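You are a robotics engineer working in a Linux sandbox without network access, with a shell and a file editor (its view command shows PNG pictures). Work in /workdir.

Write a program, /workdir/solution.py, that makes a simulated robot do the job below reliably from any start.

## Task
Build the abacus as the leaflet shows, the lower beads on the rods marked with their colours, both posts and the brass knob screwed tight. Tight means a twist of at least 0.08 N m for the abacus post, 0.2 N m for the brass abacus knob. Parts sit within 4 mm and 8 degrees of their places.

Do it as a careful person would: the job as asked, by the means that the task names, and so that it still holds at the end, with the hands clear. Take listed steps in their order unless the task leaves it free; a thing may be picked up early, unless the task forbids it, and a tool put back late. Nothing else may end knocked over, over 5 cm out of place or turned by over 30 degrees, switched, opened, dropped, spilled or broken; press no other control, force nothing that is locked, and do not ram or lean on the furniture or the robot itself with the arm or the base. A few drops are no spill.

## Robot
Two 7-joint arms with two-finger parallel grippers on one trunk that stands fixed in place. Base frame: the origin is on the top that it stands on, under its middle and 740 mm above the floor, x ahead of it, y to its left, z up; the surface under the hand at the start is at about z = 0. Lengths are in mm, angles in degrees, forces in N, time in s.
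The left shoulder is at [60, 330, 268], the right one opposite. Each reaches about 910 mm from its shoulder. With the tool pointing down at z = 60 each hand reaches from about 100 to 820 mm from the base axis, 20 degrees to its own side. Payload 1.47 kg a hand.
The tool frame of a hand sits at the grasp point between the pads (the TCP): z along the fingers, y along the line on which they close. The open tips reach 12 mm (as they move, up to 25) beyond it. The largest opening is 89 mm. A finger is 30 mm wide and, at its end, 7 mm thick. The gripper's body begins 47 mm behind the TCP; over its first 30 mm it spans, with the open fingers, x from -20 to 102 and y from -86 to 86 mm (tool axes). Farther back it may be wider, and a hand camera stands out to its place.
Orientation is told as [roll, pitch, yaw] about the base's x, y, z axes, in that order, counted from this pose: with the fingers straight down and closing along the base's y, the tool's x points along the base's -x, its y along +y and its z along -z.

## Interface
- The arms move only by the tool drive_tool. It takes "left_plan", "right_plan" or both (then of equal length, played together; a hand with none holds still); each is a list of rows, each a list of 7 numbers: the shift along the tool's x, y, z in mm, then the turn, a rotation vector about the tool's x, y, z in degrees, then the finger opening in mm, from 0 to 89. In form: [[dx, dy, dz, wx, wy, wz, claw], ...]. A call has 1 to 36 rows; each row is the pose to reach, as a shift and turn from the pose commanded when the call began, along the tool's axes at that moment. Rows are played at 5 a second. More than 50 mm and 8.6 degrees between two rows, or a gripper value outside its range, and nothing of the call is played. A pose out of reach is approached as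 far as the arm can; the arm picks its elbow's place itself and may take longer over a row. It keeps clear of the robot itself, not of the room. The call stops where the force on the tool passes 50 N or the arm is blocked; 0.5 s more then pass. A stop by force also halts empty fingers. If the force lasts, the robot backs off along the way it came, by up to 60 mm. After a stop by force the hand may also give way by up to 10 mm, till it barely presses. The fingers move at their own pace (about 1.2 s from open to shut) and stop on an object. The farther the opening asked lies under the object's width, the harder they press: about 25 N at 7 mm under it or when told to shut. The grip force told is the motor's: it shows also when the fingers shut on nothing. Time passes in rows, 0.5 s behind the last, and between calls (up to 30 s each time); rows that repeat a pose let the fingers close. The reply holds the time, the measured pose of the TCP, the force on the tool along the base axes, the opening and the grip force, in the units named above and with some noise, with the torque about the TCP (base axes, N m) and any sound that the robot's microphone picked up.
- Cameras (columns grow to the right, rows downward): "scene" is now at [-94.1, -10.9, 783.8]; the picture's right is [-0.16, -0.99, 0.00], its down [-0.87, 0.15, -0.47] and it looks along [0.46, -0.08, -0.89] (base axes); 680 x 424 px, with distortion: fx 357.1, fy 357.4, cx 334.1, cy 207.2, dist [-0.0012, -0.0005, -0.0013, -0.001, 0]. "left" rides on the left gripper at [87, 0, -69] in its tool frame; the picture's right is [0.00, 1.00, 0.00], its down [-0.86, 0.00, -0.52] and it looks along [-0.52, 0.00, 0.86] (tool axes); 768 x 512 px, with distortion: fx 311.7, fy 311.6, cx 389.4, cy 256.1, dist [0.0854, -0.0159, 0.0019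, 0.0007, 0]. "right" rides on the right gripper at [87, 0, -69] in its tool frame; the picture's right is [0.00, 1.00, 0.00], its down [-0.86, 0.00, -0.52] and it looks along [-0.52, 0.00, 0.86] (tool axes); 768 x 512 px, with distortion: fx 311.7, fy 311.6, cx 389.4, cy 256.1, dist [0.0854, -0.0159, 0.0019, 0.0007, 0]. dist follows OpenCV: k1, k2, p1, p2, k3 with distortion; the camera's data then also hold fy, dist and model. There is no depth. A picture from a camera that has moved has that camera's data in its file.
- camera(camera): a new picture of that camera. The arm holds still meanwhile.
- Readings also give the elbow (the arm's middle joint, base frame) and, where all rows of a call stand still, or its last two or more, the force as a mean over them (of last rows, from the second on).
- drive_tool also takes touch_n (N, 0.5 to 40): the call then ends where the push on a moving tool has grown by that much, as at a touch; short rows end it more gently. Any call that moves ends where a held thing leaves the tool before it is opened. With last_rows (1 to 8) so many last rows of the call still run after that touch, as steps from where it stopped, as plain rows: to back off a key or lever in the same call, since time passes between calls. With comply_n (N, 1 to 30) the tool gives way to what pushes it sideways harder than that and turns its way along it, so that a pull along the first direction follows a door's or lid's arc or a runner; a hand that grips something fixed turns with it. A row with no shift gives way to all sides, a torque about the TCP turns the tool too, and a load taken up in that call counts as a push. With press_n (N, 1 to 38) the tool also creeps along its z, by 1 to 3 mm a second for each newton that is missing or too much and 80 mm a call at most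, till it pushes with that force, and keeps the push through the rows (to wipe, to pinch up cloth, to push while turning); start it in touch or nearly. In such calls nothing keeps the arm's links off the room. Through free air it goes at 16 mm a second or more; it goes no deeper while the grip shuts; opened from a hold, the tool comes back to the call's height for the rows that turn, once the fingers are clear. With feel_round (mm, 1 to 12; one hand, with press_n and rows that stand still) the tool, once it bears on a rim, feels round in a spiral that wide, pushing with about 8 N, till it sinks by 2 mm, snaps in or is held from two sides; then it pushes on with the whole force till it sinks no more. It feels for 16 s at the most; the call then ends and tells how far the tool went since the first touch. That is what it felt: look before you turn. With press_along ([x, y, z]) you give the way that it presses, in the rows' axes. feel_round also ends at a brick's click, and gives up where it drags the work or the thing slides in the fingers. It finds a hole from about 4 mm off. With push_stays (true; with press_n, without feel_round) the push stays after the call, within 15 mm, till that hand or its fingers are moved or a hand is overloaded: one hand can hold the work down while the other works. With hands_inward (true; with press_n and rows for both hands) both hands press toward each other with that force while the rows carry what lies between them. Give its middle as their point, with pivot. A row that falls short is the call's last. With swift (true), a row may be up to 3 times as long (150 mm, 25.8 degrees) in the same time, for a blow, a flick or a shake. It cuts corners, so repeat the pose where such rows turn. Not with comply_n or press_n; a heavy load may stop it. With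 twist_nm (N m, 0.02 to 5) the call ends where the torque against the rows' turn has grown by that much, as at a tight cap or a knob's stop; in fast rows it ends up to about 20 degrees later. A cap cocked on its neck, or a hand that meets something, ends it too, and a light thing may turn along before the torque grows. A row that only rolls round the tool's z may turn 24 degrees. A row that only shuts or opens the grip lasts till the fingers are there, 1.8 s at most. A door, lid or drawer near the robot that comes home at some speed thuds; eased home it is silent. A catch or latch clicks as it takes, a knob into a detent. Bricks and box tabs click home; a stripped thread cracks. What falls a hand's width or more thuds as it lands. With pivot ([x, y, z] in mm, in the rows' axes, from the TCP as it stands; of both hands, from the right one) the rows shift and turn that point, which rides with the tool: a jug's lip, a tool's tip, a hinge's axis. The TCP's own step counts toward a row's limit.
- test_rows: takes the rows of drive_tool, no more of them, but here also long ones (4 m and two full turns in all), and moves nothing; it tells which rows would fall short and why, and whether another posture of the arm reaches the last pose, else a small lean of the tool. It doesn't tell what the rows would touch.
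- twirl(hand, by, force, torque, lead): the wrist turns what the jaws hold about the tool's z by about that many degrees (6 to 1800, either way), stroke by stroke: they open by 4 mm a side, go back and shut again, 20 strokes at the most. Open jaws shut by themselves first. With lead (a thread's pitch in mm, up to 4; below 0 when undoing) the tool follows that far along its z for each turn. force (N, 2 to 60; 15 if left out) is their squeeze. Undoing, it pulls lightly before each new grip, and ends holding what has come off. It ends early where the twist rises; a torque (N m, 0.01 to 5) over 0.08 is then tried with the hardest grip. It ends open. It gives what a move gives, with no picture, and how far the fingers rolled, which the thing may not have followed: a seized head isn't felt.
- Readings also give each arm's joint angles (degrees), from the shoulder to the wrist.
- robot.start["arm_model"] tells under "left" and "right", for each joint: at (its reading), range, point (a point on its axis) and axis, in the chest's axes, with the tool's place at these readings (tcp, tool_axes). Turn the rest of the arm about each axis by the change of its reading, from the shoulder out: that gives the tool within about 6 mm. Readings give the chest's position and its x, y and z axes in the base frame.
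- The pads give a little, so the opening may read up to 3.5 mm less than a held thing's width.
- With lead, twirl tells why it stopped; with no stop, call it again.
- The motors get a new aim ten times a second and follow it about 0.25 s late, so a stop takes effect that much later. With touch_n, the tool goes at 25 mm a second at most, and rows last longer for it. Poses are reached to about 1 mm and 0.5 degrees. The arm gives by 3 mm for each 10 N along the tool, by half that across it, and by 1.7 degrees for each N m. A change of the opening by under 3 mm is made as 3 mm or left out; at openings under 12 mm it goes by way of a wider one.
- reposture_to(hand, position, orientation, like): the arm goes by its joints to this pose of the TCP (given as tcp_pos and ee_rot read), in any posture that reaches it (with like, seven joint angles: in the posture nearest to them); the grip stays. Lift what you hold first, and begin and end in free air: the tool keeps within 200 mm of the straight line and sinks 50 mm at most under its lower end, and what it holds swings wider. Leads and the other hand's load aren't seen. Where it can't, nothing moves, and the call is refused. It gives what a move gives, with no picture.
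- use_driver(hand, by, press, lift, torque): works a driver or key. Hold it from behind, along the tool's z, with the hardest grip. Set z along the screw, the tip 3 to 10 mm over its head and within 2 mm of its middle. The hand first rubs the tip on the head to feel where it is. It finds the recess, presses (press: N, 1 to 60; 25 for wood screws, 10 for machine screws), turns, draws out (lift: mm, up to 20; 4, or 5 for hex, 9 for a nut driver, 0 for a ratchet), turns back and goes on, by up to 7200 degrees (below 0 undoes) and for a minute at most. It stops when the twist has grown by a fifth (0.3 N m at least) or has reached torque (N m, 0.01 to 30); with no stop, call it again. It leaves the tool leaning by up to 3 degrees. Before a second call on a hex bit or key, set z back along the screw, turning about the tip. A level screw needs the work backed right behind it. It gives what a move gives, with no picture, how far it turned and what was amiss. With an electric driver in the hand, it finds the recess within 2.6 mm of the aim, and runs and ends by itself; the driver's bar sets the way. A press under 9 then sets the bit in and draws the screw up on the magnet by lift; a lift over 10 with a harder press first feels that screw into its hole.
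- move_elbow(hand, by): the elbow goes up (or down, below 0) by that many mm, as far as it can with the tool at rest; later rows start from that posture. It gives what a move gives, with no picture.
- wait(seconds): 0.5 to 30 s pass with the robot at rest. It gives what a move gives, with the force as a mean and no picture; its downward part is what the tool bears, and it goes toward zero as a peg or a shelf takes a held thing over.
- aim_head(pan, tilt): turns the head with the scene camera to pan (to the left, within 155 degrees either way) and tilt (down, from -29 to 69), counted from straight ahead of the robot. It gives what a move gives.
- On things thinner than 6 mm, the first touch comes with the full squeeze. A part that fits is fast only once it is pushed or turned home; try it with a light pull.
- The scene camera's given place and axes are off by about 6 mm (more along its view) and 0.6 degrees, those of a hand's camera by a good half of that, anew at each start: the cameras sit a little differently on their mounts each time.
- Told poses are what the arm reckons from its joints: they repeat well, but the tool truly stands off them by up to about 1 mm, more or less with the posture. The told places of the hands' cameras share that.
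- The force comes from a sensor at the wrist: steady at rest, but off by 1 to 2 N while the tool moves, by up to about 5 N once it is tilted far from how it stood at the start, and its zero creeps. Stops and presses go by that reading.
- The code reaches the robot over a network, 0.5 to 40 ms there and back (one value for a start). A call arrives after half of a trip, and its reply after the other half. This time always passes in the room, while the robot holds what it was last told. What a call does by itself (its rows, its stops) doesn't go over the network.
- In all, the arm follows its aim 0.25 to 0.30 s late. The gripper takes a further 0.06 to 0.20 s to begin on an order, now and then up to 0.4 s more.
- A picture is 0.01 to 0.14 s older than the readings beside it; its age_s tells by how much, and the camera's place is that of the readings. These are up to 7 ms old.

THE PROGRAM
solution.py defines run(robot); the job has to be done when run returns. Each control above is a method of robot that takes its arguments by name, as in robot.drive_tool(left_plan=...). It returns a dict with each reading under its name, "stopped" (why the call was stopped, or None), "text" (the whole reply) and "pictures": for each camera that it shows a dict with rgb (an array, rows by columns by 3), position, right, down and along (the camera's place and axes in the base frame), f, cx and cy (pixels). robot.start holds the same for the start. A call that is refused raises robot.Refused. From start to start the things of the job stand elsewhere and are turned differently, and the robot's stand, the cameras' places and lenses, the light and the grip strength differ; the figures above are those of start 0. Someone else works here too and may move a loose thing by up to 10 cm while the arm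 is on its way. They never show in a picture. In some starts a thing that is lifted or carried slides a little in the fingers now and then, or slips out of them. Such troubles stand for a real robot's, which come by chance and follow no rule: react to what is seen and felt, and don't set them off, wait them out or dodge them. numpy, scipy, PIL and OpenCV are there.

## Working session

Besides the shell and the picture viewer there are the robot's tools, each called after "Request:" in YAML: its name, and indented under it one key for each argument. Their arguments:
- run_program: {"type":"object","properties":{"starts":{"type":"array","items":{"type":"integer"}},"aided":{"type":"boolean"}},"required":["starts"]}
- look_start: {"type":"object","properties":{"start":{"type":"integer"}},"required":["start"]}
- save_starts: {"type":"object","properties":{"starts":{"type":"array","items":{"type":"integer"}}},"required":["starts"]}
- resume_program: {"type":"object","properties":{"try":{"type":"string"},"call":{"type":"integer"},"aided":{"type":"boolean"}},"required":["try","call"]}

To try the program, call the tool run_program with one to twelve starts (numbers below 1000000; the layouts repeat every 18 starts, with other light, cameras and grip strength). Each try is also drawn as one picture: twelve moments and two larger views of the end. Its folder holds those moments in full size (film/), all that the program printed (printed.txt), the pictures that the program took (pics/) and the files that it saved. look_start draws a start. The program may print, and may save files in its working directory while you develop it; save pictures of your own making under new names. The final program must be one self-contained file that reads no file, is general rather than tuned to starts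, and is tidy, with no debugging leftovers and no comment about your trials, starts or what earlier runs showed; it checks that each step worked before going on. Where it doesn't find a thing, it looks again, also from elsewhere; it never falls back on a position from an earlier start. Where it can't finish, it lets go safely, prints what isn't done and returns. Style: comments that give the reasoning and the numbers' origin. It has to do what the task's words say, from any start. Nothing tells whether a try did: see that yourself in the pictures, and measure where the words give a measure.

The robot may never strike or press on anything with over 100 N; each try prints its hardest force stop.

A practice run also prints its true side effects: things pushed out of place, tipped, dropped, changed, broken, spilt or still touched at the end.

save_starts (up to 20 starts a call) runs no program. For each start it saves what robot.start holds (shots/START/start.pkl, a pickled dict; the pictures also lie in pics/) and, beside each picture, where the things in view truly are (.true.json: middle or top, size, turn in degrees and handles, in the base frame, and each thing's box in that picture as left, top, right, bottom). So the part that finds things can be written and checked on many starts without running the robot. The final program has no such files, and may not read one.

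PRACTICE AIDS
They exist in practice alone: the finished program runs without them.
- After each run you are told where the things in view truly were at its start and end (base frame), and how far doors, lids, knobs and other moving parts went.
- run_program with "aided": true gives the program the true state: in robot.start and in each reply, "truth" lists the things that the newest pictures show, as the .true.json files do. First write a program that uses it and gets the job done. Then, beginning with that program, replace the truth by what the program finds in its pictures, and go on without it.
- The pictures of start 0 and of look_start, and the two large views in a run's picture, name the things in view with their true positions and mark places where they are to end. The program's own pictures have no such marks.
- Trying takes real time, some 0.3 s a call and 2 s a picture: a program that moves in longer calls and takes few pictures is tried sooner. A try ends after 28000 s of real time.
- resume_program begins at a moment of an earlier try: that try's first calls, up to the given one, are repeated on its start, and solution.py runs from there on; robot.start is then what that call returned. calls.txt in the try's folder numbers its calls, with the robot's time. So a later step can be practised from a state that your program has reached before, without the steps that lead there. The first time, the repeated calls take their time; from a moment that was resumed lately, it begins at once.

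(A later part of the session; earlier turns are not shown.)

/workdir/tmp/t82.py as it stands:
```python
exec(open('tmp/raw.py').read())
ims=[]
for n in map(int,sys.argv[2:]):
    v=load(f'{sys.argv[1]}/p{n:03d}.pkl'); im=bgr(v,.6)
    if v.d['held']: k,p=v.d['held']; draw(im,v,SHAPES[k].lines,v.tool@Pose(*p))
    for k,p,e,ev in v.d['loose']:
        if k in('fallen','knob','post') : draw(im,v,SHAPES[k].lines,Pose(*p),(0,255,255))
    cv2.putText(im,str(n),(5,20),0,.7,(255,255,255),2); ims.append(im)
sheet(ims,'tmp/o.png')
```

Request:
run_program:
  starts: [12,13,14,15,16,17,0,1,2,4,5,7]
  aided: true

```text
start 12: the program ran to its end; ended at 206 s after 137 calls; force stops 0; side effects: none; picture: runs/033_start12/film.png
truly, at the start (base frame, mm): toy abacus base middle [410.0, -80.0, 103.0], turned -90.0 degrees; green abacus bead middle [535.0, -140.0, 10.0], turned 175.0 degrees; green abacus bead middle [354.0, 202.0, 10.0], turned -17.0 degrees; green abacus bead middle [407.0, -404.0, 10.0], turned 106.0 degrees; green abacus bead middle [177.0, 263.0, 10.0], turned -91.0 degrees; yellow abacus bead middle [295.0, -155.0, 10.0], turned 4.0 degrees; yellow abacus bead middle [205.0, -427.0, 10.0], turned 81.0 degrees; yellow abacus bead middle [218.0, -173.0, 10.0], turned -172.0 degrees; yellow abacus bead middle [545.0, 166.0, 10.0], turned 82.0 degrees; blue abacus bead middle [429.0, 114.0, 10.0], turned 19.0 degrees; blue abacus bead middle [316.0, -310.0, 10.0], turned 63.0 degrees; blue abacus bead middle [170.0, 164.0, 10.0], turned 172.0 degrees; blue abacus bead middle [327.0, 49.0, 10.0], turned 21.0 degrees; red abacus bead middle [447.0, -237.0, 10.0], turned 169.0 degrees; red abacus bead middle [341.0, 292.0,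 10.0], turned 41.0 degrees; red abacus bead middle [265.0, 309.0, 10.0], turned 98.0 degrees
truly, at the end (base frame, mm): toy abacus base middle [410.0, -80.0, 103.0], turned -90.0 degrees; green abacus bead middle [535.0, -140.0, 10.0], turned 175.0 degrees; green abacus bead middle [354.0, 202.0, 10.0], turned -17.0 degrees; green abacus bead middle [407.0, -404.0, 10.0], turned 106.0 degrees; green abacus bead middle [177.0, 263.0, 10.0], turned -91.0 degrees; yellow abacus bead middle [295.0, -155.0, 10.0], turned 4.0 degrees; yellow abacus bead middle [205.0, -427.0, 10.0], turned 81.0 degrees; yellow abacus bead middle [218.0, -173.0, 10.0], turned -172.0 degrees; yellow abacus bead middle [545.0, 166.0, 10.0], turned 82.0 degrees; blue abacus bead middle [429.0, 114.0, 10.0], turned 19.0 degrees; blue abacus bead middle [316.0, -310.0, 10.0], turned 63.0 degrees; blue abacus bead middle [170.0, 164.0, 10.0], turned 172.0 degrees; blue abacus bead middle [327.0, 48.0, 10.0], turned 21.0 degrees; red abacus bead middle [447.0, -237.0, 10.0], turned 169.0 degrees; red abacus bead middle [341.0, 292.0, 10.0], turned 41.0 degrees; red abacus bead middle [265.0, 309.0, 10.0], turned 98.0 degrees
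52 MODE 3
118 Trying again: DEV DROP edge True
131 grasp beam 0 [275  76   0] pic 19
149 Trying again: DEV DROP lean True
162 grasp beam 8 [368 115  13] pic 23
171 Trying again: no clear way for the right arm
174 Trying again: no clear way for the right arm
202 The abacus is built.

start 13: the program ran to its end; ended at 517 s after 231 calls; force stops 0; side effects: sb green3 is still touched; picture: runs/033_start13/film.png
truly, at the start (base frame, mm): toy abacus base middle [344.0, -90.0, 103.0], turned -80.0 degrees; green abacus bead middle [120.0, -180.0, 10.0], turned 81.0 degrees; green abacus bead middle [42.0, -125.0, 10.0], turned -60.0 degrees; green abacus bead middle [380.0, -302.0, 10.0], turned 179.0 degrees; green abacus bead middle [85.0, 30.0, 10.0], turned 123.0 degrees; yellow abacus bead middle [55.0, -247.0, 10.0], turned 58.0 degrees; yellow abacus bead middle [222.0, 187.0, 10.0], turned 13.0 degrees; blue abacus bead middle [147.0, 135.0, 10.0], turned -14.0 degrees; blue abacus bead middle [219.0, 311.0, 10.0], turned -133.0 degrees; blue abacus bead middle [242.0, -115.0, 10.0], turned -171.0 degrees; red abacus bead middle [170.0, -104.0, 10.0], turned -137.0 degrees; red abacus bead middle [38.0, 133.0, 10.0], turned 126.0 degrees; red abacus bead middle [150.0, 62.0, 10.0], turned 153.0 degrees; white abacus beam middle [369.0, 137.0, 6.0], turned 98.0 degrees; black abacus rail middle [287.0, -341.0, 7.0], turned -90.0 degrees; abacus post middle [370.0, -360.0, 94.0], turned -90.0 degrees
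truly, at the end (base frame, mm): toy abacus base middle [344.0, -90.0, 103.0], turned -80.0 degrees; green abacus bead middle [353.0, 85.0, 15.0], turned 98.0 degrees; green abacus bead middle [195.0, -92.0, 16.0], turned 54.0 degrees; green abacus bead middle [345.0, 330.0, 1094.0], turned 127.0 degrees; green abacus bead middle [335.0, -47.0, 42.0], turned 139.0 degrees; yellow abacus bead middle [201.0, -454.0, 10.0], turned 30.0 degrees; yellow abacus bead middle [55.0, -247.0, 10.0], turned 58.0 degrees; yellow abacus bead middle [186.0, -552.0, 10.0], turned -31.0 degrees; yellow abacus bead middle [222.0, 187.0, 10.0], turned 13.0 degrees; blue abacus bead middle [147.0, 135.0, 10.0], turned -14.0 degrees; blue abacus bead middle [219.0, 311.0, 10.0], turned -133.0 degrees; blue abacus bead middle [242.0, -115.0, 10.0], turned -171.0 degrees; red abacus bead middle [170.0, -104.0, 10.0], turned -137.0 degrees; red abacus bead middle [38.0, 133.0, 10.0], turned 126.0 degrees; red abacus bead middle [150.0, 63.0, 10.0], turned 154.0 degrees; white abacus beam middle [370.0, 137.0, 6.0], turned 99.0 degrees
53 MODE 1
106 Trying again: DEV DROP plate True
128 grasp green 0 [ 319 -190   16] pic 16
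154 Trying again: DEV DROP lean True
195 grasp green 0 [ 120 -180    0] pic 20
242 grasp green 0 [259  81   0] pic 23
264 Trying again: DEV DROP tilt True
307 grasp green 0 [ 380 -301    0] pic 27
347 grasp green 0 [460 239   0] pic 30
369 Trying again: DEV DROP lean True
399 grasp green 0 [85 30  0] pic 34
448 grasp green 0 [261  80   0] pic 37
495 grasp askew 86 [137  47   8] pic 41
509 Trying again: no room to put the green part down
509 Trying again: no room to put the green part down
509 Trying again: no room to put the green part down
509 Trying again: no room to put the green part down
509 Trying again: no room to put the green part down
509 Trying again: no room to put the green part down
509 Trying again: no room to put the green part down
509 Trying again: no room to put the green part down
509 Trying again: no room to put the green part down
509 Stopped: the green part defies every attempt. Not mounted: green, green, green, knob.

start 14: the program ran to its end; ended at 303 s after 197 calls; force stops 0; side effects: none; picture: runs/033_start14/film.png
truly, at the start (base frame, mm): toy abacus base middle [425.0, -165.0, 103.0], turned -89.0 degrees; green abacus bead middle [436.0, 156.0, 10.0], turned 73.0 degrees; green abacus bead middle [532.0, -261.0, 10.0], turned 169.0 degrees; green abacus bead middle [242.0, -188.0, 10.0], turned 118.0 degrees; green abacus bead middle [314.0, -37.0, 10.0], turned -82.0 degrees; yellow abacus bead middle [257.0, -265.0, 10.0], turned 161.0 degrees; yellow abacus bead middle [237.0, -496.0, 10.0], turned -162.0 degrees; yellow abacus bead middle [415.0, -316.0, 10.0], turned -178.0 degrees; yellow abacus bead middle [501.0, 36.0, 10.0], turned -167.0 degrees; blue abacus bead middle [237.0, -103.0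, 10.0], turned -92.0 degrees; blue abacus bead middle [306.0, -199.0, 10.0], turned -168.0 degrees; blue abacus bead middle [166.0, -25.0, 10.0], turned 74.0 degrees; blue abacus bead middle [67.0, 88.0, 10.0], turned -175.0 degrees; red abacus bead middle [227.0, 19.0, 10.0], turned 106.0 degrees; red abacus bead middle [409.0, 39.0, 10.0], turned -171.0 degrees; white abacus beam middle [305.0, 209.0, 6.0], turned 85.0 degrees
truly, at the end (base frame, mm): toy abacus base middle [425.0, -165.0, 103.0], turned -89.0 degrees; green abacus bead middle [459.0, 140.0, 10.0], turned 71.0 degrees; green abacus bead middle [532.0, -261.0, 10.0], turned 169.0 degrees; green abacus bead middle [242.0, -188.0, 10.0], turned 118.0 degrees; green abacus bead middle [314.0, -37.0, 10.0], turned -82.0 degrees; yellow abacus bead middle [257.0, -265.0, 10.0], turned 161.0 degrees; yellow abacus bead middle [237.0, -496.0, 10.0], turned -162.0 degrees; yellow abacus bead middle [415.0, -316.0, 10.0], turned -178.0 degrees; yellow abacus bead middle [501.0, 36.0, 10.0], turned -167.0 degrees; blue abacus bead middle [237.0, -103.0, 10.0], turned -92.0 degrees; blue abacus bead middle [306.0, -199.0, 10.0], turned -168.0 degrees; blue abacus bead middle [166.0, -25.0, 10.0], turned 74.0 degrees; blue abacus bead middle [67.0, 88.0, 10.0], turned -175.0 degrees; red abacus bead middle [227.0, 19.0, 10.0], turned 106.0 degrees; red abacus bead middle [409.0, 39.0, 10.0], turned -171.0 degrees; white abacus beam middle [425.0, -165.0, 38.0], turned 91.0 degrees
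51 MODE 3
95 Trying again: DEV DROP edge True
114 grasp beam 0 [340 205   0] pic 16
133 Trying again: DEV DROP lean True
144 grasp beam 8 [408 103  13] pic 20
162 Trying again: DEV DROP edge True
177 grasp beam 0 [181 210   0] pic 24
207 grasp beam 0 [221 120   0] pic 27
228 Trying again: DEV DROP edge True
248 grasp beam 0 [186 206   0] pic 31
277 grasp beam 0 [300 119   0] pic 34
300 The abacus is built.

start 15: the program ran to its end; ended at 346 s after 220 calls; force stops 0; side effects: none; picture: runs/033_start15/film.png
truly, at the start (base frame, mm): toy abacus base middle [388.0, -242.0, 103.0], turned 28.0 degrees; green abacus bead middle [403.0, -8.0, 10.0], turned 104.0 degrees; green abacus bead middle [327.0, -86.0, 10.0], turned 20.0 degrees; green abacus bead middle [451.0, -415.0, 10.0], turned -172.0 degrees; green abacus bead middle [348.0, 148.0, 10.0], turned 52.0 degrees; yellow abacus bead middle [166.0, -587.0, 10.0], turned 24.0 degrees; yellow abacus bead middle [230.0, -197.0, 10.0], turned -115.0 degrees; yellow abacus bead middle [221.0, -396.0, 10.0], turned 39.0 degrees; yellow abacus bead middle [401.0, -89.0, 10.0], turned 8.0 degrees; blue abacus bead middle [511.0, 178.0, 10.0], turned -18.0 degrees; blue abacus bead middle [431.0, -481.0, 10.0], turned 104.0 degrees; blue abacus bead middle [471.0, -17.0, 10.0], turned 11.0 degrees; blue abacus bead middle [229.0, -62.0, 10.0], turned 3.0 degrees; red abacus bead middle [238.0, -463.0, 10.0], turned -164.0 degrees; red abacus bead middle [255.0, 159.0, 10.0], turned -29.0 degrees; red abacus bead middle [335.0, 79.0, 10.0], turned 67.0 degrees
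truly, at the end (base frame, mm): toy abacus base middle [388.0, -242.0, 103.0], turned 28.0 degrees; green abacus bead middle [403.0, -8.0, 10.0], turned 104.0 degrees; green abacus bead middle [327.0, -86.0, 10.0], turned 20.0 degrees; green abacus bead middle [451.0, -415.0, 10.0], turned -172.0 degrees; green abacus bead middle [348.0, 148.0, 10.0], turned 52.0 degrees; yellow abacus bead middle [166.0, -587.0, 10.0], turned 24.0 degrees; yellow abacus bead middle [230.0, -197.0, 10.0], turned -115.0 degrees; yellow abacus bead middle [221.0, -396.0, 10.0], turned 39.0 degrees; yellow abacus bead middle [401.0, -89.0, 10.0], turned 8.0 degrees; blue abacus bead middle [511.0, 178.0, 10.0], turned -18.0 degrees; blue abacus bead middle [447.0, -459.0, 10.0], turned 115.0 degrees; blue abacus bead middle [471.0, -17.0, 10.0], turned 11.0 degrees; blue abacus bead middle [229.0, -62.0, 10.0], turned 3.0 degrees; red abacus bead middle [238.0, -463.0, 10.0], turned -164.0 degrees; red abacus bead middle [255.0, 159.0, 10.0], turned -29.0 degrees; red abacus bead middle [335.0, 79.0, 10.0], turned 67.0 degrees
53 MODE 2
92 Trying again: DEV DROP tilt True
104 grasp knob 0 [ 316 -532    0] pic 16
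125 Trying again: DEV DROP tilt True
140 grasp askew 90 [ 347 -574    4] pic 20
173 grasp knob 0 [ 376 -568    0] pic 23
192 Trying again: DEV DROP tilt True
206 grasp knob 0 [ 342 -456    0] pic 27
226 Trying again: DEV DROP tilt True
239 grasp upturned 180 [ 417 -491    0] pic 31
278 grasp askew 90 [ 308 -604    4] pic 35
311 grasp knob 0 [ 305 -595    0] pic 38
340 knob went on
342 The abacus is built.

start 16: the program ran to its end; ended at 261 s after 165 calls; force stops 0; side effects: none; picture: runs/033_start16/film.png
truly, at the start (base frame, mm): toy abacus base middle [416.0, -31.0, 103.0], turned 92.0 degrees; green abacus bead middle [317.0, 8.0, 10.0], turned -175.0 degrees; green abacus bead middle [528.0, 301.0, 10.0], turned 111.0 degrees; green abacus bead middle [312.0, 61.0, 10.0], turned 179.0 degrees; green abacus bead middle [226.0, 318.0, 10.0], turned -150.0 degrees; yellow abacus bead middle [566.0, -318.0, 10.0], turned -88.0 degrees; yellow abacus bead middle [309.0, -58.0, 10.0], turned 157.0 degrees; yellow abacus bead middle [542.0, -155.0, 10.0], turned 23.0 degrees; yellow abacus bead middle [371.0, 213.0, 10.0], turned -55.0 degrees; blue abacus bead middle [237.0, 193.0, 10.0], turned -34.0 degrees; blue abacus bead middle [527.0, 51.0, 10.0], turned -169.0 degrees; blue abacus bead middle [453.0, 169.0, 10.0], turned 28.0 degrees; blue abacus bead middle [257.0, 5.0, 10.0], turned -11.0 degrees; red abacus bead middle [239.0, -282.0, 10.0], turned 65.0 degrees; red abacus bead middle [155.0, 52.0, 10.0], turned -149.0 degrees; red abacus bead middle [353.0, 404.0, 10.0], turned 26.0 degrees
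truly, at the end (base frame, mm): toy abacus base middle [416.0, -31.0, 103.0], turned 92.0 degrees; green abacus bead middle [317.0, 8.0, 10.0], turned -175.0 degrees; green abacus bead middle [528.0, 301.0, 10.0], turned 111.0 degrees; green abacus bead middle [312.0, 61.0, 10.0], turned 179.0 degrees; green abacus bead middle [226.0, 318.0, 10.0], turned -150.0 degrees; yellow abacus bead middle [566.0, -318.0, 10.0], turned -88.0 degrees; yellow abacus bead middle [309.0, -58.0, 10.0], turned 157.0 degrees; yellow abacus bead middle [542.0, -155.0, 10.0], turned 23.0 degrees; yellow abacus bead middle [348.0, 175.0, 10.0], turned -78.0 degrees; blue abacus bead middle [237.0, 193.0, 10.0], turned -34.0 degrees; blue abacus bead middle [527.0, 51.0, 10.0], turned -169.0 degrees; blue abacus bead middle [452.0, 152.0, 10.0], turned 59.0 degrees; blue abacus bead middle [257.0, 5.0, 10.0], turned -11.0 degrees; red abacus bead middle [239.0, -282.0, 10.0], turned 65.0 degrees; red abacus bead middle [155.0, 52.0, 10.0], turned -149.0 degrees; red abacus bead middle [353.0, 404.0, 10.0], turned 26.0 degrees
53 MODE 3
100 Trying again: DEV DROP edge True
121 grasp beam 0 [363 220   0] pic 16
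150 grasp beam 0 [260 121   0] pic 19
168 Trying again: DEV DROP lean True
180 grasp beam 0 [389 169  19] pic 23
201 Trying again: DEV DROP edge True
213 Trying again: DEV DROP edge True
232 grasp beam 0 [ 329 -179    0] pic 28
256 The abacus is built.

start 17: the program ran to its end; ended at 828 s after 466 calls; force stops 0; side effects: none; picture: runs/033_start17/film.png
truly, at the start (base frame, mm): toy abacus base middle [423.0, 152.0, 103.0], turned -83.0 degrees; green abacus bead middle [265.0, 400.0, 10.0], turned 65.0 degrees; green abacus bead middle [180.0, 42.0, 10.0], turned 126.0 degrees; green abacus bead middle [537.0, -48.0, 10.0], turned -9.0 degrees; green abacus bead middle [311.0, 252.0, 10.0], turned -90.0 degrees; yellow abacus bead middle [315.0, -42.0, 10.0], turned -156.0 degrees; yellow abacus bead middle [110.0, -99.0, 10.0], turned -40.0 degrees; yellow abacus bead middle [303.0, 109.0, 10.0], turned -54.0 degrees; yellow abacus bead middle [345.0, 317.0, 10.0], turned 16.0 degrees; blue abacus bead middle [226.0, 118.0, 10.0], turned 162.0 degrees; blue abacus bead middle [543.0, 125.0, 10.0], turned 88.0 degrees; blue abacus bead middle [147.0, 238.0, 10.0], turned -112.0 degrees; red abacus bead middle [87.0, 14.0, 10.0], turned -14.0 degrees; red abacus bead middle [428.0, 573.0, 10.0], turned -157.0 degrees; white abacus beam middle [461.0, 404.0, 6.0], turned 44.0 degrees; black abacus rail middle [299.0, -306.0, 7.0], turned 38.0 degrees
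truly, at the end (base frame, mm): toy abacus base middle [423.0, 151.0, 103.0], turned -83.0 degrees; green abacus bead middle [417.0, 195.0, 42.0], turned 50.0 degrees; green abacus bead middle [418.0, 195.0, 102.0], turned 131.0 degrees; green abacus bead middle [418.0, 195.0, 82.0], turned -114.0 degrees; green abacus bead middle [418.0, 195.0, 62.0], turned -6.0 degrees; yellow abacus bead middle [316.0, -42.0, 10.0], turned -156.0 degrees; yellow abacus bead middle [110.0, -99.0, 10.0], turned -40.0 degrees; yellow abacus bead middle [303.0, 108.0, 10.0], turned -54.0 degrees; yellow abacus bead middle [345.0, 317.0, 10.0], turned 16.0 degrees; blue abacus bead middle [226.0, 118.0, 10.0], turned 162.0 degrees; blue abacus bead middle [543.0, 125.0, 10.0], turned 88.0 degrees; blue abacus bead middle [147.0, 238.0, 10.0], turned -112.0 degrees; red abacus bead middle [87.0, 14.0, 10.0], turned -14.0 degrees; red abacus bead middle [428.0, 573.0, 10.0], turned -157.0 degrees; white abacus beam middle [461.0, 404.0, 6.0], turned 44.0 degrees; black abacus rail middle [299.0, -306.0, 7.0], turned 38.0 degrees
52 MODE 1
92 Trying again: DEV DROP plate True
111 grasp green 0 [180  42   0] pic 16
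133 Trying again: DEV DROP lean True
153 grasp green 0 [537 -49   0] pic 20
178 Trying again: DEV DROP tilt True
200 grasp green 0 [500 252   0] pic 24
221 Trying again: DEV DROP lean True
240 grasp green 0 [265 401   0] pic 28
340 grasp askew 30 [284 -48   3] pic 36
377 grasp green 0 [ 261 -120    0] pic 39
439 grasp askew 90 [ 288 -215    8] pic 45
483 grasp green 0 [ 415 -152    0] pic 48
529 grasp askew 57 [287 131   7] pic 52
562 grasp green 0 [419 -46   0] pic 55
616 Trying again: DEV DROP tilt True
632 grasp upturned 180 [ 389 -183    0] pic 63
668 grasp knob 0 [ 542 -358    0] pic 67
686 Trying again: DEV DROP tilt True
726 grasp upturned 180 [ 569 -328    0] pic 74
772 grasp askew 90 [ 341 -160    4] pic 79
804 grasp knob 0 [ 266 -157    0] pic 82
822 knob went on
824 The abacus is built.

start 0: the program ran to its end; ended at 375 s after 234 calls; force stops 0; side effects: none; picture: runs/033_start0/film.png
truly, at the start (base frame, mm): toy abacus base middle [380.0, -98.0, 103.0], turned -90.0 degrees; green abacus bead middle [197.0, -161.0, 10.0], turned -179.0 degrees; green abacus bead middle [356.0, 79.0, 10.0], turned -21.0 degrees; green abacus bead middle [239.0, -105.0, 10.0], turned -108.0 degrees; green abacus bead middle [295.0, 263.0, 10.0], turned 117.0 degrees; yellow abacus bead middle [76.0, -198.0, 10.0], turned -72.0 degrees; yellow abacus bead middle [294.0, -21.0, 10.0], turned 100.0 degrees; yellow abacus bead middle [524.0, -153.0, 10.0], turned -136.0 degrees; yellow abacus bead middle [76.0, 222.0, 10.0], turned 172.0 degrees; blue abacus bead middle [104.0, 84.0, 10.0], turned -24.0 degrees; blue abacus bead middle [448.0, -451.0, 10.0], turned 137.0 degrees; blue abacus bead middle [213.0, 18.0, 10.0], turned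 -172.0 degrees; blue abacus bead middle [379.0, 256.0, 10.0], turned -140.0 degrees; red abacus bead middle [196.0, -386.0, 10.0], turned 123.0 degrees; red abacus bead middle [142.0, 184.0, 10.0], turned -100.0 degrees; red abacus bead middle [501.0, 28.0, 10.0], turned 97.0 degrees
truly, at the end (base frame, mm): toy abacus base middle [380.0, -98.0, 103.0], turned -90.0 degrees; green abacus bead middle [197.0, -161.0, 10.0], turned -179.0 degrees; green abacus bead middle [347.0, 68.0, 10.0], turned -25.0 degrees; green abacus bead middle [239.0, -105.0, 10.0], turned -108.0 degrees; green abacus bead middle [295.0, 263.0, 10.0], turned 117.0 degrees; yellow abacus bead middle [76.0, -198.0, 10.0], turned -72.0 degrees; yellow abacus bead middle [294.0, -21.0, 10.0], turned 100.0 degrees; yellow abacus bead middle [524.0, -153.0, 10.0], turned -136.0 degrees; yellow abacus bead middle [76.0, 222.0, 10.0], turned 172.0 degrees; blue abacus bead middle [104.0, 84.0, 10.0], turned -24.0 degrees; blue abacus bead middle [448.0, -451.0, 10.0], turned 137.0 degrees; blue abacus bead middle [213.0, 18.0, 10.0], turned -172.0 degrees; blue abacus bead middle [379.0, 256.0, 10.0], turned -140.0 degrees; red abacus bead middle [142.0, 184.0, 10.0], turned -100.0 degrees; red abacus bead middle [501.0, 28.0, 10.0], turned 97.0 degrees; white abacus beam middle [380.0, -98.0, 38.0], turned -90.0 degrees
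52 MODE 3
104 Trying again: DEV DROP edge True
140 grasp beam 0 [501 428   0] pic 19
158 Trying again: DEV DROP lean True
172 grasp beam 8 [502  93  13] pic 23
196 Trying again: DEV DROP edge True
217 grasp beam 0 [390  84   0] pic 27
247 grasp beam 0 [301 160   0] pic 30
269 Trying again: DEV DROP edge True
291 grasp beam 0 [550 121   0] pic 34
326 grasp beam 0 [580 360   0] pic 37
334 Trying again: stopped in row 6 (left hand): the held thing left the tool; the commanded pose is now the measured one
347 grasp beam 0 [608 407   0] pic 40
371 The abacus is built.

start 1: the program ran to its end; ended at 346 s after 232 calls; force stops 0; side effects: sb knob is still touched; picture: runs/033_start1/film.png
truly, at the start (base frame, mm): toy abacus base middle [470.0, -23.0, 103.0], turned -126.0 degrees; green abacus bead middle [414.0, 376.0, 10.0], turned 80.0 degrees; green abacus bead middle [197.0, 304.0, 10.0], turned -71.0 degrees; green abacus bead middle [506.0, -197.0, 10.0], turned 125.0 degrees; green abacus bead middle [299.0, -19.0, 10.0], turned -76.0 degrees; yellow abacus bead middle [264.0, -252.0, 10.0], turned 58.0 degrees; yellow abacus bead middle [189.0, -321.0, 10.0], turned -83.0 degrees; yellow abacus bead middle [170.0, 0.0, 10.0], turned -175.0 degrees; yellow abacus bead middle [273.0, 375.0, 10.0], turned 38.0 degrees; blue abacus bead middle [206.0, 142.0, 10.0], turned -86.0 degrees; blue abacus bead middle [412.0, -226.0, 10.0], turned 98.0 degrees; blue abacus bead middle [480.0, 184.0, 10.0], turned -131.0 degrees; blue abacus bead middle [326.0, 154.0, 10.0], turned -69.0 degrees; red abacus bead middle [287.0, -369.0, 10.0], turned 18.0 degrees; red abacus bead middle [389.0, 314.0, 10.0], turned 79.0 degrees; red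 abacus bead middle [240.0, 241.0, 10.0], turned 63.0 degrees
truly, at the end (base frame, mm): toy abacus base middle [470.0, -23.0, 103.0], turned -126.0 degrees; green abacus bead middle [414.0, 376.0, 10.0], turned 80.0 degrees; green abacus bead middle [197.0, 304.0, 10.0], turned -71.0 degrees; green abacus bead middle [506.0, -197.0, 10.0], turned 125.0 degrees; green abacus bead middle [299.0, -19.0, 10.0], turned -76.0 degrees; yellow abacus bead middle [264.0, -252.0, 10.0], turned 58.0 degrees; yellow abacus bead middle [189.0, -321.0, 10.0], turned -83.0 degrees; yellow abacus bead middle [170.0, 0.0, 10.0], turned -175.0 degrees; yellow abacus bead middle [273.0, 375.0, 10.0], turned 38.0 degrees; blue abacus bead middle [206.0, 142.0, 10.0], turned -86.0 degrees; blue abacus bead middle [412.0, -226.0, 10.0], turned 98.0 degrees; blue abacus bead middle [480.0, 184.0, 10.0], turned -131.0 degrees; blue abacus bead middle [326.0, 154.0, 10.0], turned -69.0 degrees; red abacus bead middle [287.0, -369.0, 10.0], turned 18.0 degrees; red abacus bead middle [389.0, 314.0, 10.0], turned 79.0 degrees; red abacus bead middle [240.0, 241.0, 10.0], turned 63.0 degrees
51 MODE 2
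91 Trying again: DEV DROP tilt True
104 grasp knob 0 [448  82   0] pic 16
123 Trying again: DEV DROP tilt True
145 grasp upturned 180 [ 369 -290    0] pic 20
187 grasp askew 90 [383  84   4] pic 24
205 Trying again: stopped in row 12 (left hand): the held thing left the tool; the commanded pose is now the measured one
226 grasp askew 90 [457 458   4] pic 29
251 Trying again: no room to put the knob part down
266 Trying again: no room to put the knob part down
280 Trying again: no room to put the knob part down
296 Trying again: no room to put the knob part down
311 Trying again: no room to put the knob part down
326 Trying again: no room to put the knob part down
326 Stopped: the knob part defies every attempt. Not mounted: knob.

start 2: the program ran to its end; ended at 767 s after 278 calls; force stops 0; side effects: none; picture: runs/033_start2/film.png
truly, at the start (base frame, mm): toy abacus base middle [413.0, -140.0, 103.0], turned 97.0 degrees; green abacus bead middle [-32.0, 118.0, 10.0], turned 83.0 degrees; green abacus bead middle [178.0, 119.0, 10.0], turned -96.0 degrees; green abacus bead middle [302.0, -429.0, 10.0], turned 109.0 degrees; green abacus bead middle [291.0, 65.0, 10.0], turned -143.0 degrees; yellow abacus bead middle [260.0, -172.0, 10.0], turned -118.0 degrees; yellow abacus bead middle [296.0, -53.0, 10.0], turned -43.0 degrees; yellow abacus bead middle [173.0, -17.0, 10.0], turned -44.0 degrees; blue abacus bead middle [331.0, 133.0, 10.0], turned 73.0 degrees; blue abacus bead middle [281.0, -266.0, 10.0], turned -9.0 degrees; blue abacus bead middle [104.0, 230.0, 10.0], turned 96.0 degrees; blue abacus bead middle [278.0, 314.0, 10.0], turned 70.0 degrees; red abacus bead middle [220.0, -439.0, 10.0], turned -114.0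 degrees; red abacus bead middle [62.0, -64.0, 10.0], turned 170.0 degrees; red abacus bead middle [402.0, 98.0, 10.0], turned -93.0 degrees; white abacus beam middle [483.0, 197.0, 6.0], turned -167.0 degrees
truly, at the end (base frame, mm): toy abacus base middle [420.0, -145.0, 103.0], turned 90.0 degrees; green abacus bead middle [-32.0, 118.0, 10.0], turned 83.0 degrees; green abacus bead middle [178.0, 119.0, 10.0], turned -96.0 degrees; green abacus bead middle [302.0, -429.0, 10.0], turned 109.0 degrees; green abacus bead middle [291.0, 65.0, 10.0], turned -143.0 degrees; yellow abacus bead middle [115.0, -428.0, 10.0], turned -144.0 degrees; yellow abacus bead middle [260.0, -172.0, 10.0], turned -118.0 degrees; yellow abacus bead middle [296.0, -53.0, 10.0], turned -43.0 degrees; yellow abacus bead middle [173.0, -17.0, 10.0], turned -44.0 degrees; blue abacus bead middle [331.0, 133.0, 10.0], turned 73.0 degrees; blue abacus bead middle [281.0, -266.0, 10.0], turned -9.0 degrees; blue abacus bead middle [104.0, 230.0, 10.0], turned 96.0 degrees; blue abacus bead middle [278.0, 314.0, 10.0], turned 70.0 degrees; red abacus bead middle [220.0, -439.0, 10.0], turned -114.0 degrees; red abacus bead middle [62.0, -64.0, 10.0], turned 170.0 degrees; red abacus bead middle [403.0, 99.0, 10.0], turned -93.0 degrees
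53 MODE 0
95 Trying again: DEV DROP high True
123 grasp fallen 0 [ 595 -337    0] pic 17
143 Trying again: stopped in row 5 (right hand): the held thing left the tool; the commanded pose is now the measured one
181 grasp fallen 0 [ 595 -339    0] pic 20
237 grasp fallen 0 [ 582 -559    0] pic 23
261 Trying again: stopped in row 5 (right hand): the held thing left the tool; the commanded pose is now the measured one
320 grasp fallen 0 [ 586 -520    0] pic 27
337 Trying again: stopped in row 5 (right hand): the held thing left the tool; the commanded pose is now the measured one
385 grasp fallen 0 [ 570 -489    0] pic 30
408 Trying again: stopped in row 6 (right hand): the held thing left the tool; the commanded pose is now the measured one
459 grasp fallen 0 [ 547 -452    0] pic 33
492 Trying again: DEV DROP lean True
512 Trying another grip: it found no way there; nothing moved
540 grasp fallen 9 [349  67   8] pic 37
593 grasp fallen 0 [340   0   0] pic 40
764 The abacus is built.

start 4: the program ran to its end; ended at 484 s after 165 calls; force stops 0; side effects: none; picture: runs/033_start4/film.png
truly, at the start (base frame, mm): toy abacus base middle [328.0, -121.0, 103.0], turned -164.0 degrees; green abacus bead middle [353.0, 81.0, 10.0], turned -5.0 degrees; green abacus bead middle [436.0, 63.0, 10.0], turned -40.0 degrees; green abacus bead middle [155.0, -323.0, 10.0], turned 129.0 degrees; green abacus bead middle [56.0, 78.0, 10.0], turned 5.0 degrees; yellow abacus bead middle [157.0, -218.0, 10.0], turned 73.0 degrees; yellow abacus bead middle [507.0, -160.0, 10.0], turned 86.0 degrees; yellow abacus bead middle [628.0, -344.0, 10.0], turned -18.0 degrees; yellow abacus bead middle [191.0, 191.0, 10.0], turned -169.0 degrees; blue abacus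 bead middle [409.0, -4.0, 10.0], turned -2.0 degrees; blue abacus bead middle [185.0, 50.0, 10.0], turned 28.0 degrees; blue abacus bead middle [495.0, -53.0, 10.0], turned -36.0 degrees; red abacus bead middle [242.0, -249.0, 10.0], turned 4.0 degrees; red abacus bead middle [526.0, 33.0, 10.0], turned 78.0 degrees; red abacus bead middle [373.0, 326.0, 10.0], turned 68.0 degrees; white abacus beam middle [473.0, 208.0, 6.0], turned 16.0 degrees
truly, at the end (base frame, mm): toy abacus base middle [329.0, -121.0, 103.0], turned -164.0 degrees; green abacus bead middle [353.0, 81.0, 10.0], turned -5.0 degrees; green abacus bead middle [436.0, 63.0, 10.0], turned -40.0 degrees; green abacus bead middle [155.0, -323.0, 10.0], turned 129.0 degrees; green abacus bead middle [56.0, 78.0, 10.0], turned 5.0 degrees; yellow abacus bead middle [157.0, -218.0, 10.0], turned 73.0 degrees; yellow abacus bead middle [507.0, -160.0, 10.0], turned 86.0 degrees; yellow abacus bead middle [629.0, -344.0, 10.0], turned -18.0 degrees; yellow abacus bead middle [191.0, 191.0, 10.0], turned -169.0 degrees; blue abacus bead middle [409.0, -4.0, 10.0], turned -2.0 degrees; blue abacus bead middle [156.0, -449.0, 10.0], turned 1.0 degrees; blue abacus bead middle [185.0, 50.0, 10.0], turned 28.0 degrees; blue abacus bead middle [495.0, -53.0, 10.0], turned -36.0 degrees; red abacus bead middle [242.0, -249.0, 10.0], turned 4.0 degrees; red abacus bead middle [526.0, 33.0, 10.0], turned 78.0 degrees; red abacus bead middle [373.0, 326.0, 10.0], turned 68.0 degrees
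52 MODE 0
97 Trying again: DEV DROP high True
151 grasp fallen 0 [ 716 -452    0] pic 17
221 grasp fallen 0 [ 580 -478    0] pic 20
259 Trying again: DEV DROP lean True
319 grasp fallen 10 [ 597 -399    9] pic 24
482 The abacus is built.

start 5: the program ran to its end; ended at 905 s after 511 calls; force stops 0; side effects: none; picture: runs/033_start5/film.png
truly, at the start (base frame, mm): toy abacus base middle [297.0, -86.0, 103.0], turned -91.0 degrees; green abacus bead middle [180.0, -2.0, 10.0], turned 47.0 degrees; green abacus bead middle [118.0, -121.0, 10.0], turned 133.0 degrees; green abacus bead middle [203.0, -337.0, 10.0], turned -102.0 degrees; green abacus bead middle [435.0, -13.0, 10.0], turned 56.0 degrees; yellow abacus bead middle [163.0, -200.0, 10.0], turned 12.0 degrees; yellow abacus bead middle [386.0, -418.0, 10.0], turned 78.0 degrees; yellow abacus bead middle [347.0, 140.0, 10.0], turned -41.0 degrees; blue abacus bead middle [357.0, 78.0, 10.0], turned -78.0 degrees; blue abacus bead middle [135.0, -267.0, 10.0], turned 145.0 degrees; blue abacus bead middle [156.0, 195.0, 10.0], turned 118.0 degrees; blue abacus bead middle [87.0, 45.0, 10.0], turned -179.0 degrees; red abacus bead middle [477.0, -383.0, 10.0], turned 89.0 degrees; red abacus bead middle [257.0, 102.0, 10.0], turned 85.0 degrees; red abacus bead middle [251.0, 157.0, 10.0], turned -10.0 degrees; white abacus beam middle [426.0, -182.0, 6.0], turned 86.0 degrees
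truly, at the end (base frame, mm): toy abacus base middle [297.0, -86.0, 103.0], turned -91.0 degrees; green abacus bead middle [180.0, -2.0, 10.0], turned 47.0 degrees; green abacus bead middle [118.0, -121.0, 10.0], turned 133.0 degrees; green abacus bead middle [203.0, -337.0, 10.0], turned -102.0 degrees; green abacus bead middle [435.0, -13.0, 10.0], turned 56.0 degrees; yellow abacus bead middle [163.0, -200.0, 10.0], turned 12.0 degrees; yellow abacus bead middle [154.0, -445.0, 10.0], turned 2.0 degrees; yellow abacus bead middle [386.0, -418.0, 10.0], turned 78.0 degrees; yellow abacus bead middle [347.0, 140.0, 10.0], turned -41.0 degrees; blue abacus bead middle [357.0, 78.0, 10.0], turned -78.0 degrees; blue abacus bead middle [135.0, -267.0, 10.0], turned 145.0 degrees; blue abacus bead middle [156.0, 195.0, 10.0], turned 118.0 degrees; blue abacus bead middle [87.0, 45.0, 10.0], turned -179.0 degrees; red abacus bead middle [477.0, -383.0, 10.0], turned 89.0 degrees; red abacus bead middle [257.0, 102.0, 10.0], turned 85.0 degrees; red abacus bead middle [251.0, 157.0, 10.0], turned -10.0 degrees
52 MODE 3
102 Trying again: DEV DROP edge True
115 grasp beam 0 [420 338   0] pic 16
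134 Trying again: DEV DROP lean True
148 grasp beam 8 [379  19  13] pic 20
172 Trying again: DEV DROP edge True
184 grasp beam 0 [421 388   0] pic 24
205 Trying again: DEV DROP edge True
900 Stopped: dev time. Not mounted: beam.

start 7: the program ran to its end; ended at 423 s after 268 calls; force stops 0; side effects: none; picture: runs/033_start7/film.png
truly, at the start (base frame, mm): toy abacus base middle [407.0, -99.0, 103.0], turned -89.0 degrees; green abacus bead middle [231.0, 121.0, 10.0], turned -27.0 degrees; green abacus bead middle [550.0, 220.0, 10.0], turned 109.0 degrees; green abacus bead middle [78.0, -142.0, 10.0], turned -130.0 degrees; green abacus bead middle [75.0, 118.0, 10.0], turned 19.0 degrees; yellow abacus bead middle [312.0, -267.0, 10.0], turned 87.0 degrees; yellow abacus bead middle [387.0, 71.0, 10.0], turned -24.0 degrees; yellow abacus bead middle [227.0, -9.0, 10.0], turned 100.0 degrees; yellow abacus bead middle [367.0, 160.0, 10.0], turned 45.0 degrees; blue abacus bead middle [555.0, 18.0, 10.0], turned -76.0 degrees; blue abacus bead middle [638.0, -309.0, 10.0], turned 47.0 degrees; blue abacus bead middle [224.0, 336.0, 10.0], turned -107.0 degrees; blue abacus bead middle [286.0, -140.0, 10.0], turned -162.0 degrees; red abacus bead middle [543.0, -100.0, 10.0], turned 66.0 degrees; red abacus bead middle [166.0, 213.0, 10.0], turned -161.0 degrees; red abacus bead middle [250.0, 195.0, 10.0], turned 118.0 degrees
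truly, at the end (base frame, mm): toy abacus base middle [407.0, -99.0, 103.0], turned -89.0 degrees; green abacus bead middle [231.0, 121.0, 10.0], turned -27.0 degrees; green abacus bead middle [550.0, 220.0, 10.0], turned 109.0 degrees; green abacus bead middle [78.0, -142.0, 10.0], turned -130.0 degrees; green abacus bead middle [75.0, 118.0, 10.0], turned 19.0 degrees; yellow abacus bead middle [312.0, -267.0, 10.0], turned 87.0 degrees; yellow abacus bead middle [387.0, 71.0, 10.0], turned -24.0 degrees; yellow abacus bead middle [227.0, -9.0, 10.0], turned 100.0 degrees; yellow abacus bead middle [367.0, 160.0, 10.0], turned 45.0 degrees; blue abacus bead middle [555.0, 18.0, 10.0], turned -76.0 degrees; blue abacus bead middle [638.0, -309.0, 10.0], turned 47.0 degrees; blue abacus bead middle [224.0, 336.0, 10.0], turned -107.0 degrees; blue abacus bead middle [286.0, -140.0, 10.0], turned -162.0 degrees; red abacus bead middle [543.0, -100.0, 10.0], turned 66.0 degrees; red abacus bead middle [166.0, 213.0, 10.0], turned -161.0 degrees; red abacus bead middle [250.0, 195.0, 10.0], turned 118.0 degrees
52 MODE 2
90 Trying again: DEV DROP tilt True
113 grasp upturned 180 [ 345 -103    0] pic 16
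154 grasp askew 90 [303  42   4] pic 20
197 grasp knob 0 [500 354   0] pic 24
216 Trying again: DEV DROP tilt True
228 grasp knob 0 [542 429   0] pic 28
246 Trying again: DEV DROP tilt True
267 grasp askew 90 [508 414   4] pic 33
299 grasp knob 0 [542 397   0] pic 36
319 Trying again: DEV DROP tilt True
330 grasp upturned 180 [579 414   0] pic 40
367 grasp askew 90 [539 319   4] pic 44
400 grasp knob 0 [613 320   0] pic 47
416 knob went on
418 The abacus is built.
```

```bash
cd /workdir; awk '$1>118 && $1<145 || $1>232 && $1<262' runs/033_start2/log.txt | cut -c1-200 | grep -v "fit_base\|test_rows"; awk '$1>593' runs/033_start2/log.txt | grep "find_base\|insert\|PRINT" | cut -c1-120; echo; awk '$1>492 && $1<510' runs/033_start13/log.txt | cut -c1-200 | grep -v "fit_base\|test_rows" | head -12; echo;  awk '$1>224 && $1<252' runs/033_start1/log.txt | cut -c1-200 | grep -v "fit_base\|test_rows" | head -24
```

```text
  120.8   drive_  r [571.7, -381.3, 266.8] [0.0, 0.1, 62.4] g29.9 F[0.1, -0.1, 0.5] q[4, 8, -11, 102, 1, 71, 111]    
  122.4   drive_  r [572.2, -381.4, 87.0] [0.0, 0.1, 62.4] g29.9 F[0.4, 0.0, 0.5] q[6, 20, -13, 117, 6, 44, 108]    
  123.4   PIC 17 right pick
  123.4 observe: 1 shown of 21 (12.8s)
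  123.4 best_grip: fallen [ 594.9 -337.     0. ][ 0.   0.  62.3] ev 1.6 right cost 13 len 240.0 [ 571.7 -381.3   26.5][ 0.   0.  62.3] (0.4s)
  140.2   drive_* r [571.7, -381.3, 26.2] [0.0, 0.1, 62.4] g29.9 F[0.1, -0.1, 0.4] q[6, 27, -12, 118, 9, 36, 106]    
  141.5   drive_  r [571.7, -381.3, 26.1] [0.0, 0.1, 62.4] g15.7 F[0.2, -0.3, 0.5] q[6, 27, -12, 118, 9, 36, 106]    
  142.9   drive_  r [571.6, -380.8, 147.9] [0.0, 0.1, 62.4] g0.0 F[0.1, -0.2, -0.1] q[8, 14, -14, 114, 4, 53, 109]  STOP stopped in row 5 (right hand): the held thing left the tool; the commanded pose
  142.9 PRINT Trying again: stopped in row 5 (right hand): the held thing left the tool; the commanded pose is now the measured one
  144.3   drive_  r [571.3, -380.5, 147.6] [-0.1, 0.0, 62.4] g24.9 F[-0.1, -0.3, 0.5] q[8, 14, -14, 114, 4, 53, 109]    
  234.9   drive_  r [483.5, -393.8, 183.4] [0.4, 50.1, 120.2] g29.9 F[0.2, -0.3, 0.6] q[-4, -11, 13, 147, -69, 47, 120]    
  236.3   drive_  r [556.4, -510.1, 68.0] [0.0, 49.8, 120.4] g29.9 F[0.4, -0.2, 0.8] q[-14, 19, 3, 131, -102, 36, 139]    
  237.3   PIC 23 right pick
  237.3 observe: 1 shown of 22 (17.6s)
  237.3 best_grip: fallen [ 582.3 -559.     0. ][  0.    0.  122.1] ev 2.9 right cost 52 len 90.0 [ 577.8 -551.8   29.2][ -0.   50.  122.1] (0.0s)
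  258.3   drive_* r [578.3, -552.2, 29.8] [-0.1, 49.9, 121.8] g29.9 F[0.0, 0.1, 0.1] q[-18, 29, 1, 123, -111, 33, 144]    
  259.7   drive_  r [577.9, -551.7, 29.8] [-0.1, 49.9, 121.8] g15.7 F[0.6, 0.5, 0.7] q[-18, 29, 1, 123, -111, 33, 144]    
  261.2   drive_  r [519.1, -458.5, 120.9] [-0.2, 49.8, 121.8] g0.0 F[0.2, 0.1, 0.5] q[-11, 4, 6, 142, -91, 38, 132]  STOP stopped in row 5 (right hand): the held thing left the tool; the commanded po
  261.2 PRINT Trying again: stopped in row 5 (right hand): the held thing left the tool; the commanded pose is now the measured one
  617.4 find_base: True [ 412. -141.    0.][ 0.   0.  96.4] (0.3s)
  620.8 find_base: True [ 412.4 -140.5    0. ][ 0.   0.  96.4] (0.4s)
  630.0 insert: post at [-81.    0.6  25.5][   0.1    0.1 -107.1] (0.0s)
  764.1 PRINT The abacus is built.

  493.6   drive_  l [141.8, 53.7, 96.3] [-0.4, -14.8, -130.1] g49.6 F[-0.4, -0.2, 0.5] q[69, -27, -2, 169, 23, 34, 98]    
  494.6   PIC 41 left pick
  494.6 observe: 7 shown of 23 (4.0s)
  494.6 best_grip: green [143.3  54.9  17.4][ 45.3  84.1 -84.8] ev 2.3 left cost 41 len 240.0 [134.6  44.6  37.7][   0.   -15.  -130.2] (3.7s)
  505.4   drive_* l [134.7, 45.0, 37.6] [-0.3, -14.9, -130.1] g49.6 F[-0.3, 0.0, 0.0] q[79, -10, -5, 168, 40, 18, 86]    
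  506.8   drive_  l [134.8, 44.9, 37.9] [-0.2, -14.9, -130.1] g35.8 F[-0.5, -0.4, 0.2] q[79, -10, -5, 168, 40, 18, 86]    
  508.8   drive_  l [174.8, 92.0, 268.4] [-0.3, -14.9, -130.0] g35.8 F[-0.5, -0.5, 0.3] q[60, -48, -6, 151, 10, 74, 103]    
  508.8 PRINT Trying again: no room to put the green part down
  508.8 PRINT Trying again: no room to put the green part down
  508.8 PRINT Trying again: no room to put the green part down
  508.8 PRINT Trying again: no room to put the green part down
  508.8 PRINT Trying again: no room to put the green part down

  225.4   drive_  l [471.2, 455.6, 91.2] [-0.3, -14.8, 165.4] g40.7 F[0.0, -0.4, 0.4] q[-14, 13, 0, 123, -8, 57, -23]    
  226.4   PIC 29 left pick
  226.4 observe: 4 shown of 20 (1.5s)
  226.4 best_grip: knob [447.6 461.   13.7][15.9 90.   0. ] ev 1.5 left cost 33 len 240.0 [453.8 459.2  33.2][  0.  -15.  164.1] (0.6s)
  231.8   drive_* l [453.6, 459.4, 33.6] [-0.2, -14.9, 164.1] g40.7 F[-0.2, -0.5, -0.2] q[-14, 18, -1, 128, -10, 47, -23]    
  233.2   drive_  l [453.7, 459.3, 33.7] [-0.2, -14.9, 164.1] g26.6 F[-0.2, -0.4, 0.1] q[-14, 18, -1, 128, -10, 47, -23]    
  235.2   drive_  l [513.8, 441.9, 265.2] [-0.2, -14.9, 164.1] g26.6 F[0.1, -0.2, -0.9] q[-11, 9, 1, 98, -7, 86, -25]    
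  239.8   repost  l [499.7, 256.4, 153.1] [0.3, 57.9, -89.6] g26.6 F[-0.2, -0.2, -1.0] q[23, 24, 11, 110, -48, 90, 145]    
  240.8   PIC 30 left put_down
  240.8 observe: 3 shown of 20 (1.2s)
  243.2   drive_  l [460.2, 255.9, 152.7] [0.3, 57.8, -89.7] g26.6 F[-0.1, -0.4, -1.1] q[24, 19, 12, 117, -46, 90, 147]    
  244.2   PIC 31 left put_down
  244.2 observe: 5 shown of 21 (1.3s)
  246.8   drive_  l [540.5, 256.7, 153.0] [0.1, 57.9, -89.6] g26.6 F[-0.4, -0.3, -0.8] q[23, 30, 9, 101, -50, 91, 141]    
  247.8   PIC 32 left put_down
  247.8 observe: 4 shown of 21 (1.0s)
  250.2   drive_  l [459.4, 256.8, 152.8] [-0.1, 57.9, -90.2] g26.6 F[-0.3, -0.3, -1.1] q[25, 18, 11, 118, -46, 89, 147]    
  251.2   PIC 33 left put_down
  251.2 observe: 5 shown of 20 (1.4s)
  251.2 PRINT Trying again: no room to put the knob part down
```

```bash
cd /workdir; awk '$1>200 && $1<300' runs/033_start5/log.txt | cut -c1-150 | grep "PIC\|best_grip\|PRINT" | grep -v "best_grip: None" | head -12; python3 tmp/t82.py runs/033_start5 26 27 28 29
```

```text
  205.0 PRINT Trying again: DEV DROP edge True
  207.4   PIC 26 left recover
  215.2   PIC 27 scene head_views
  218.3   PIC 28 scene head_views
  225.8   PIC 29 left hand_views
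  230.9   PIC 30 left hand_views
  236.2   PIC 31 left hand_views
  245.6   PIC 32 right hand_views
  251.0   PIC 33 right hand_views
  256.9   PIC 34 right hand_views
  266.1   PIC 35 left hand_views
  270.8   PIC 36 left hand_views
```

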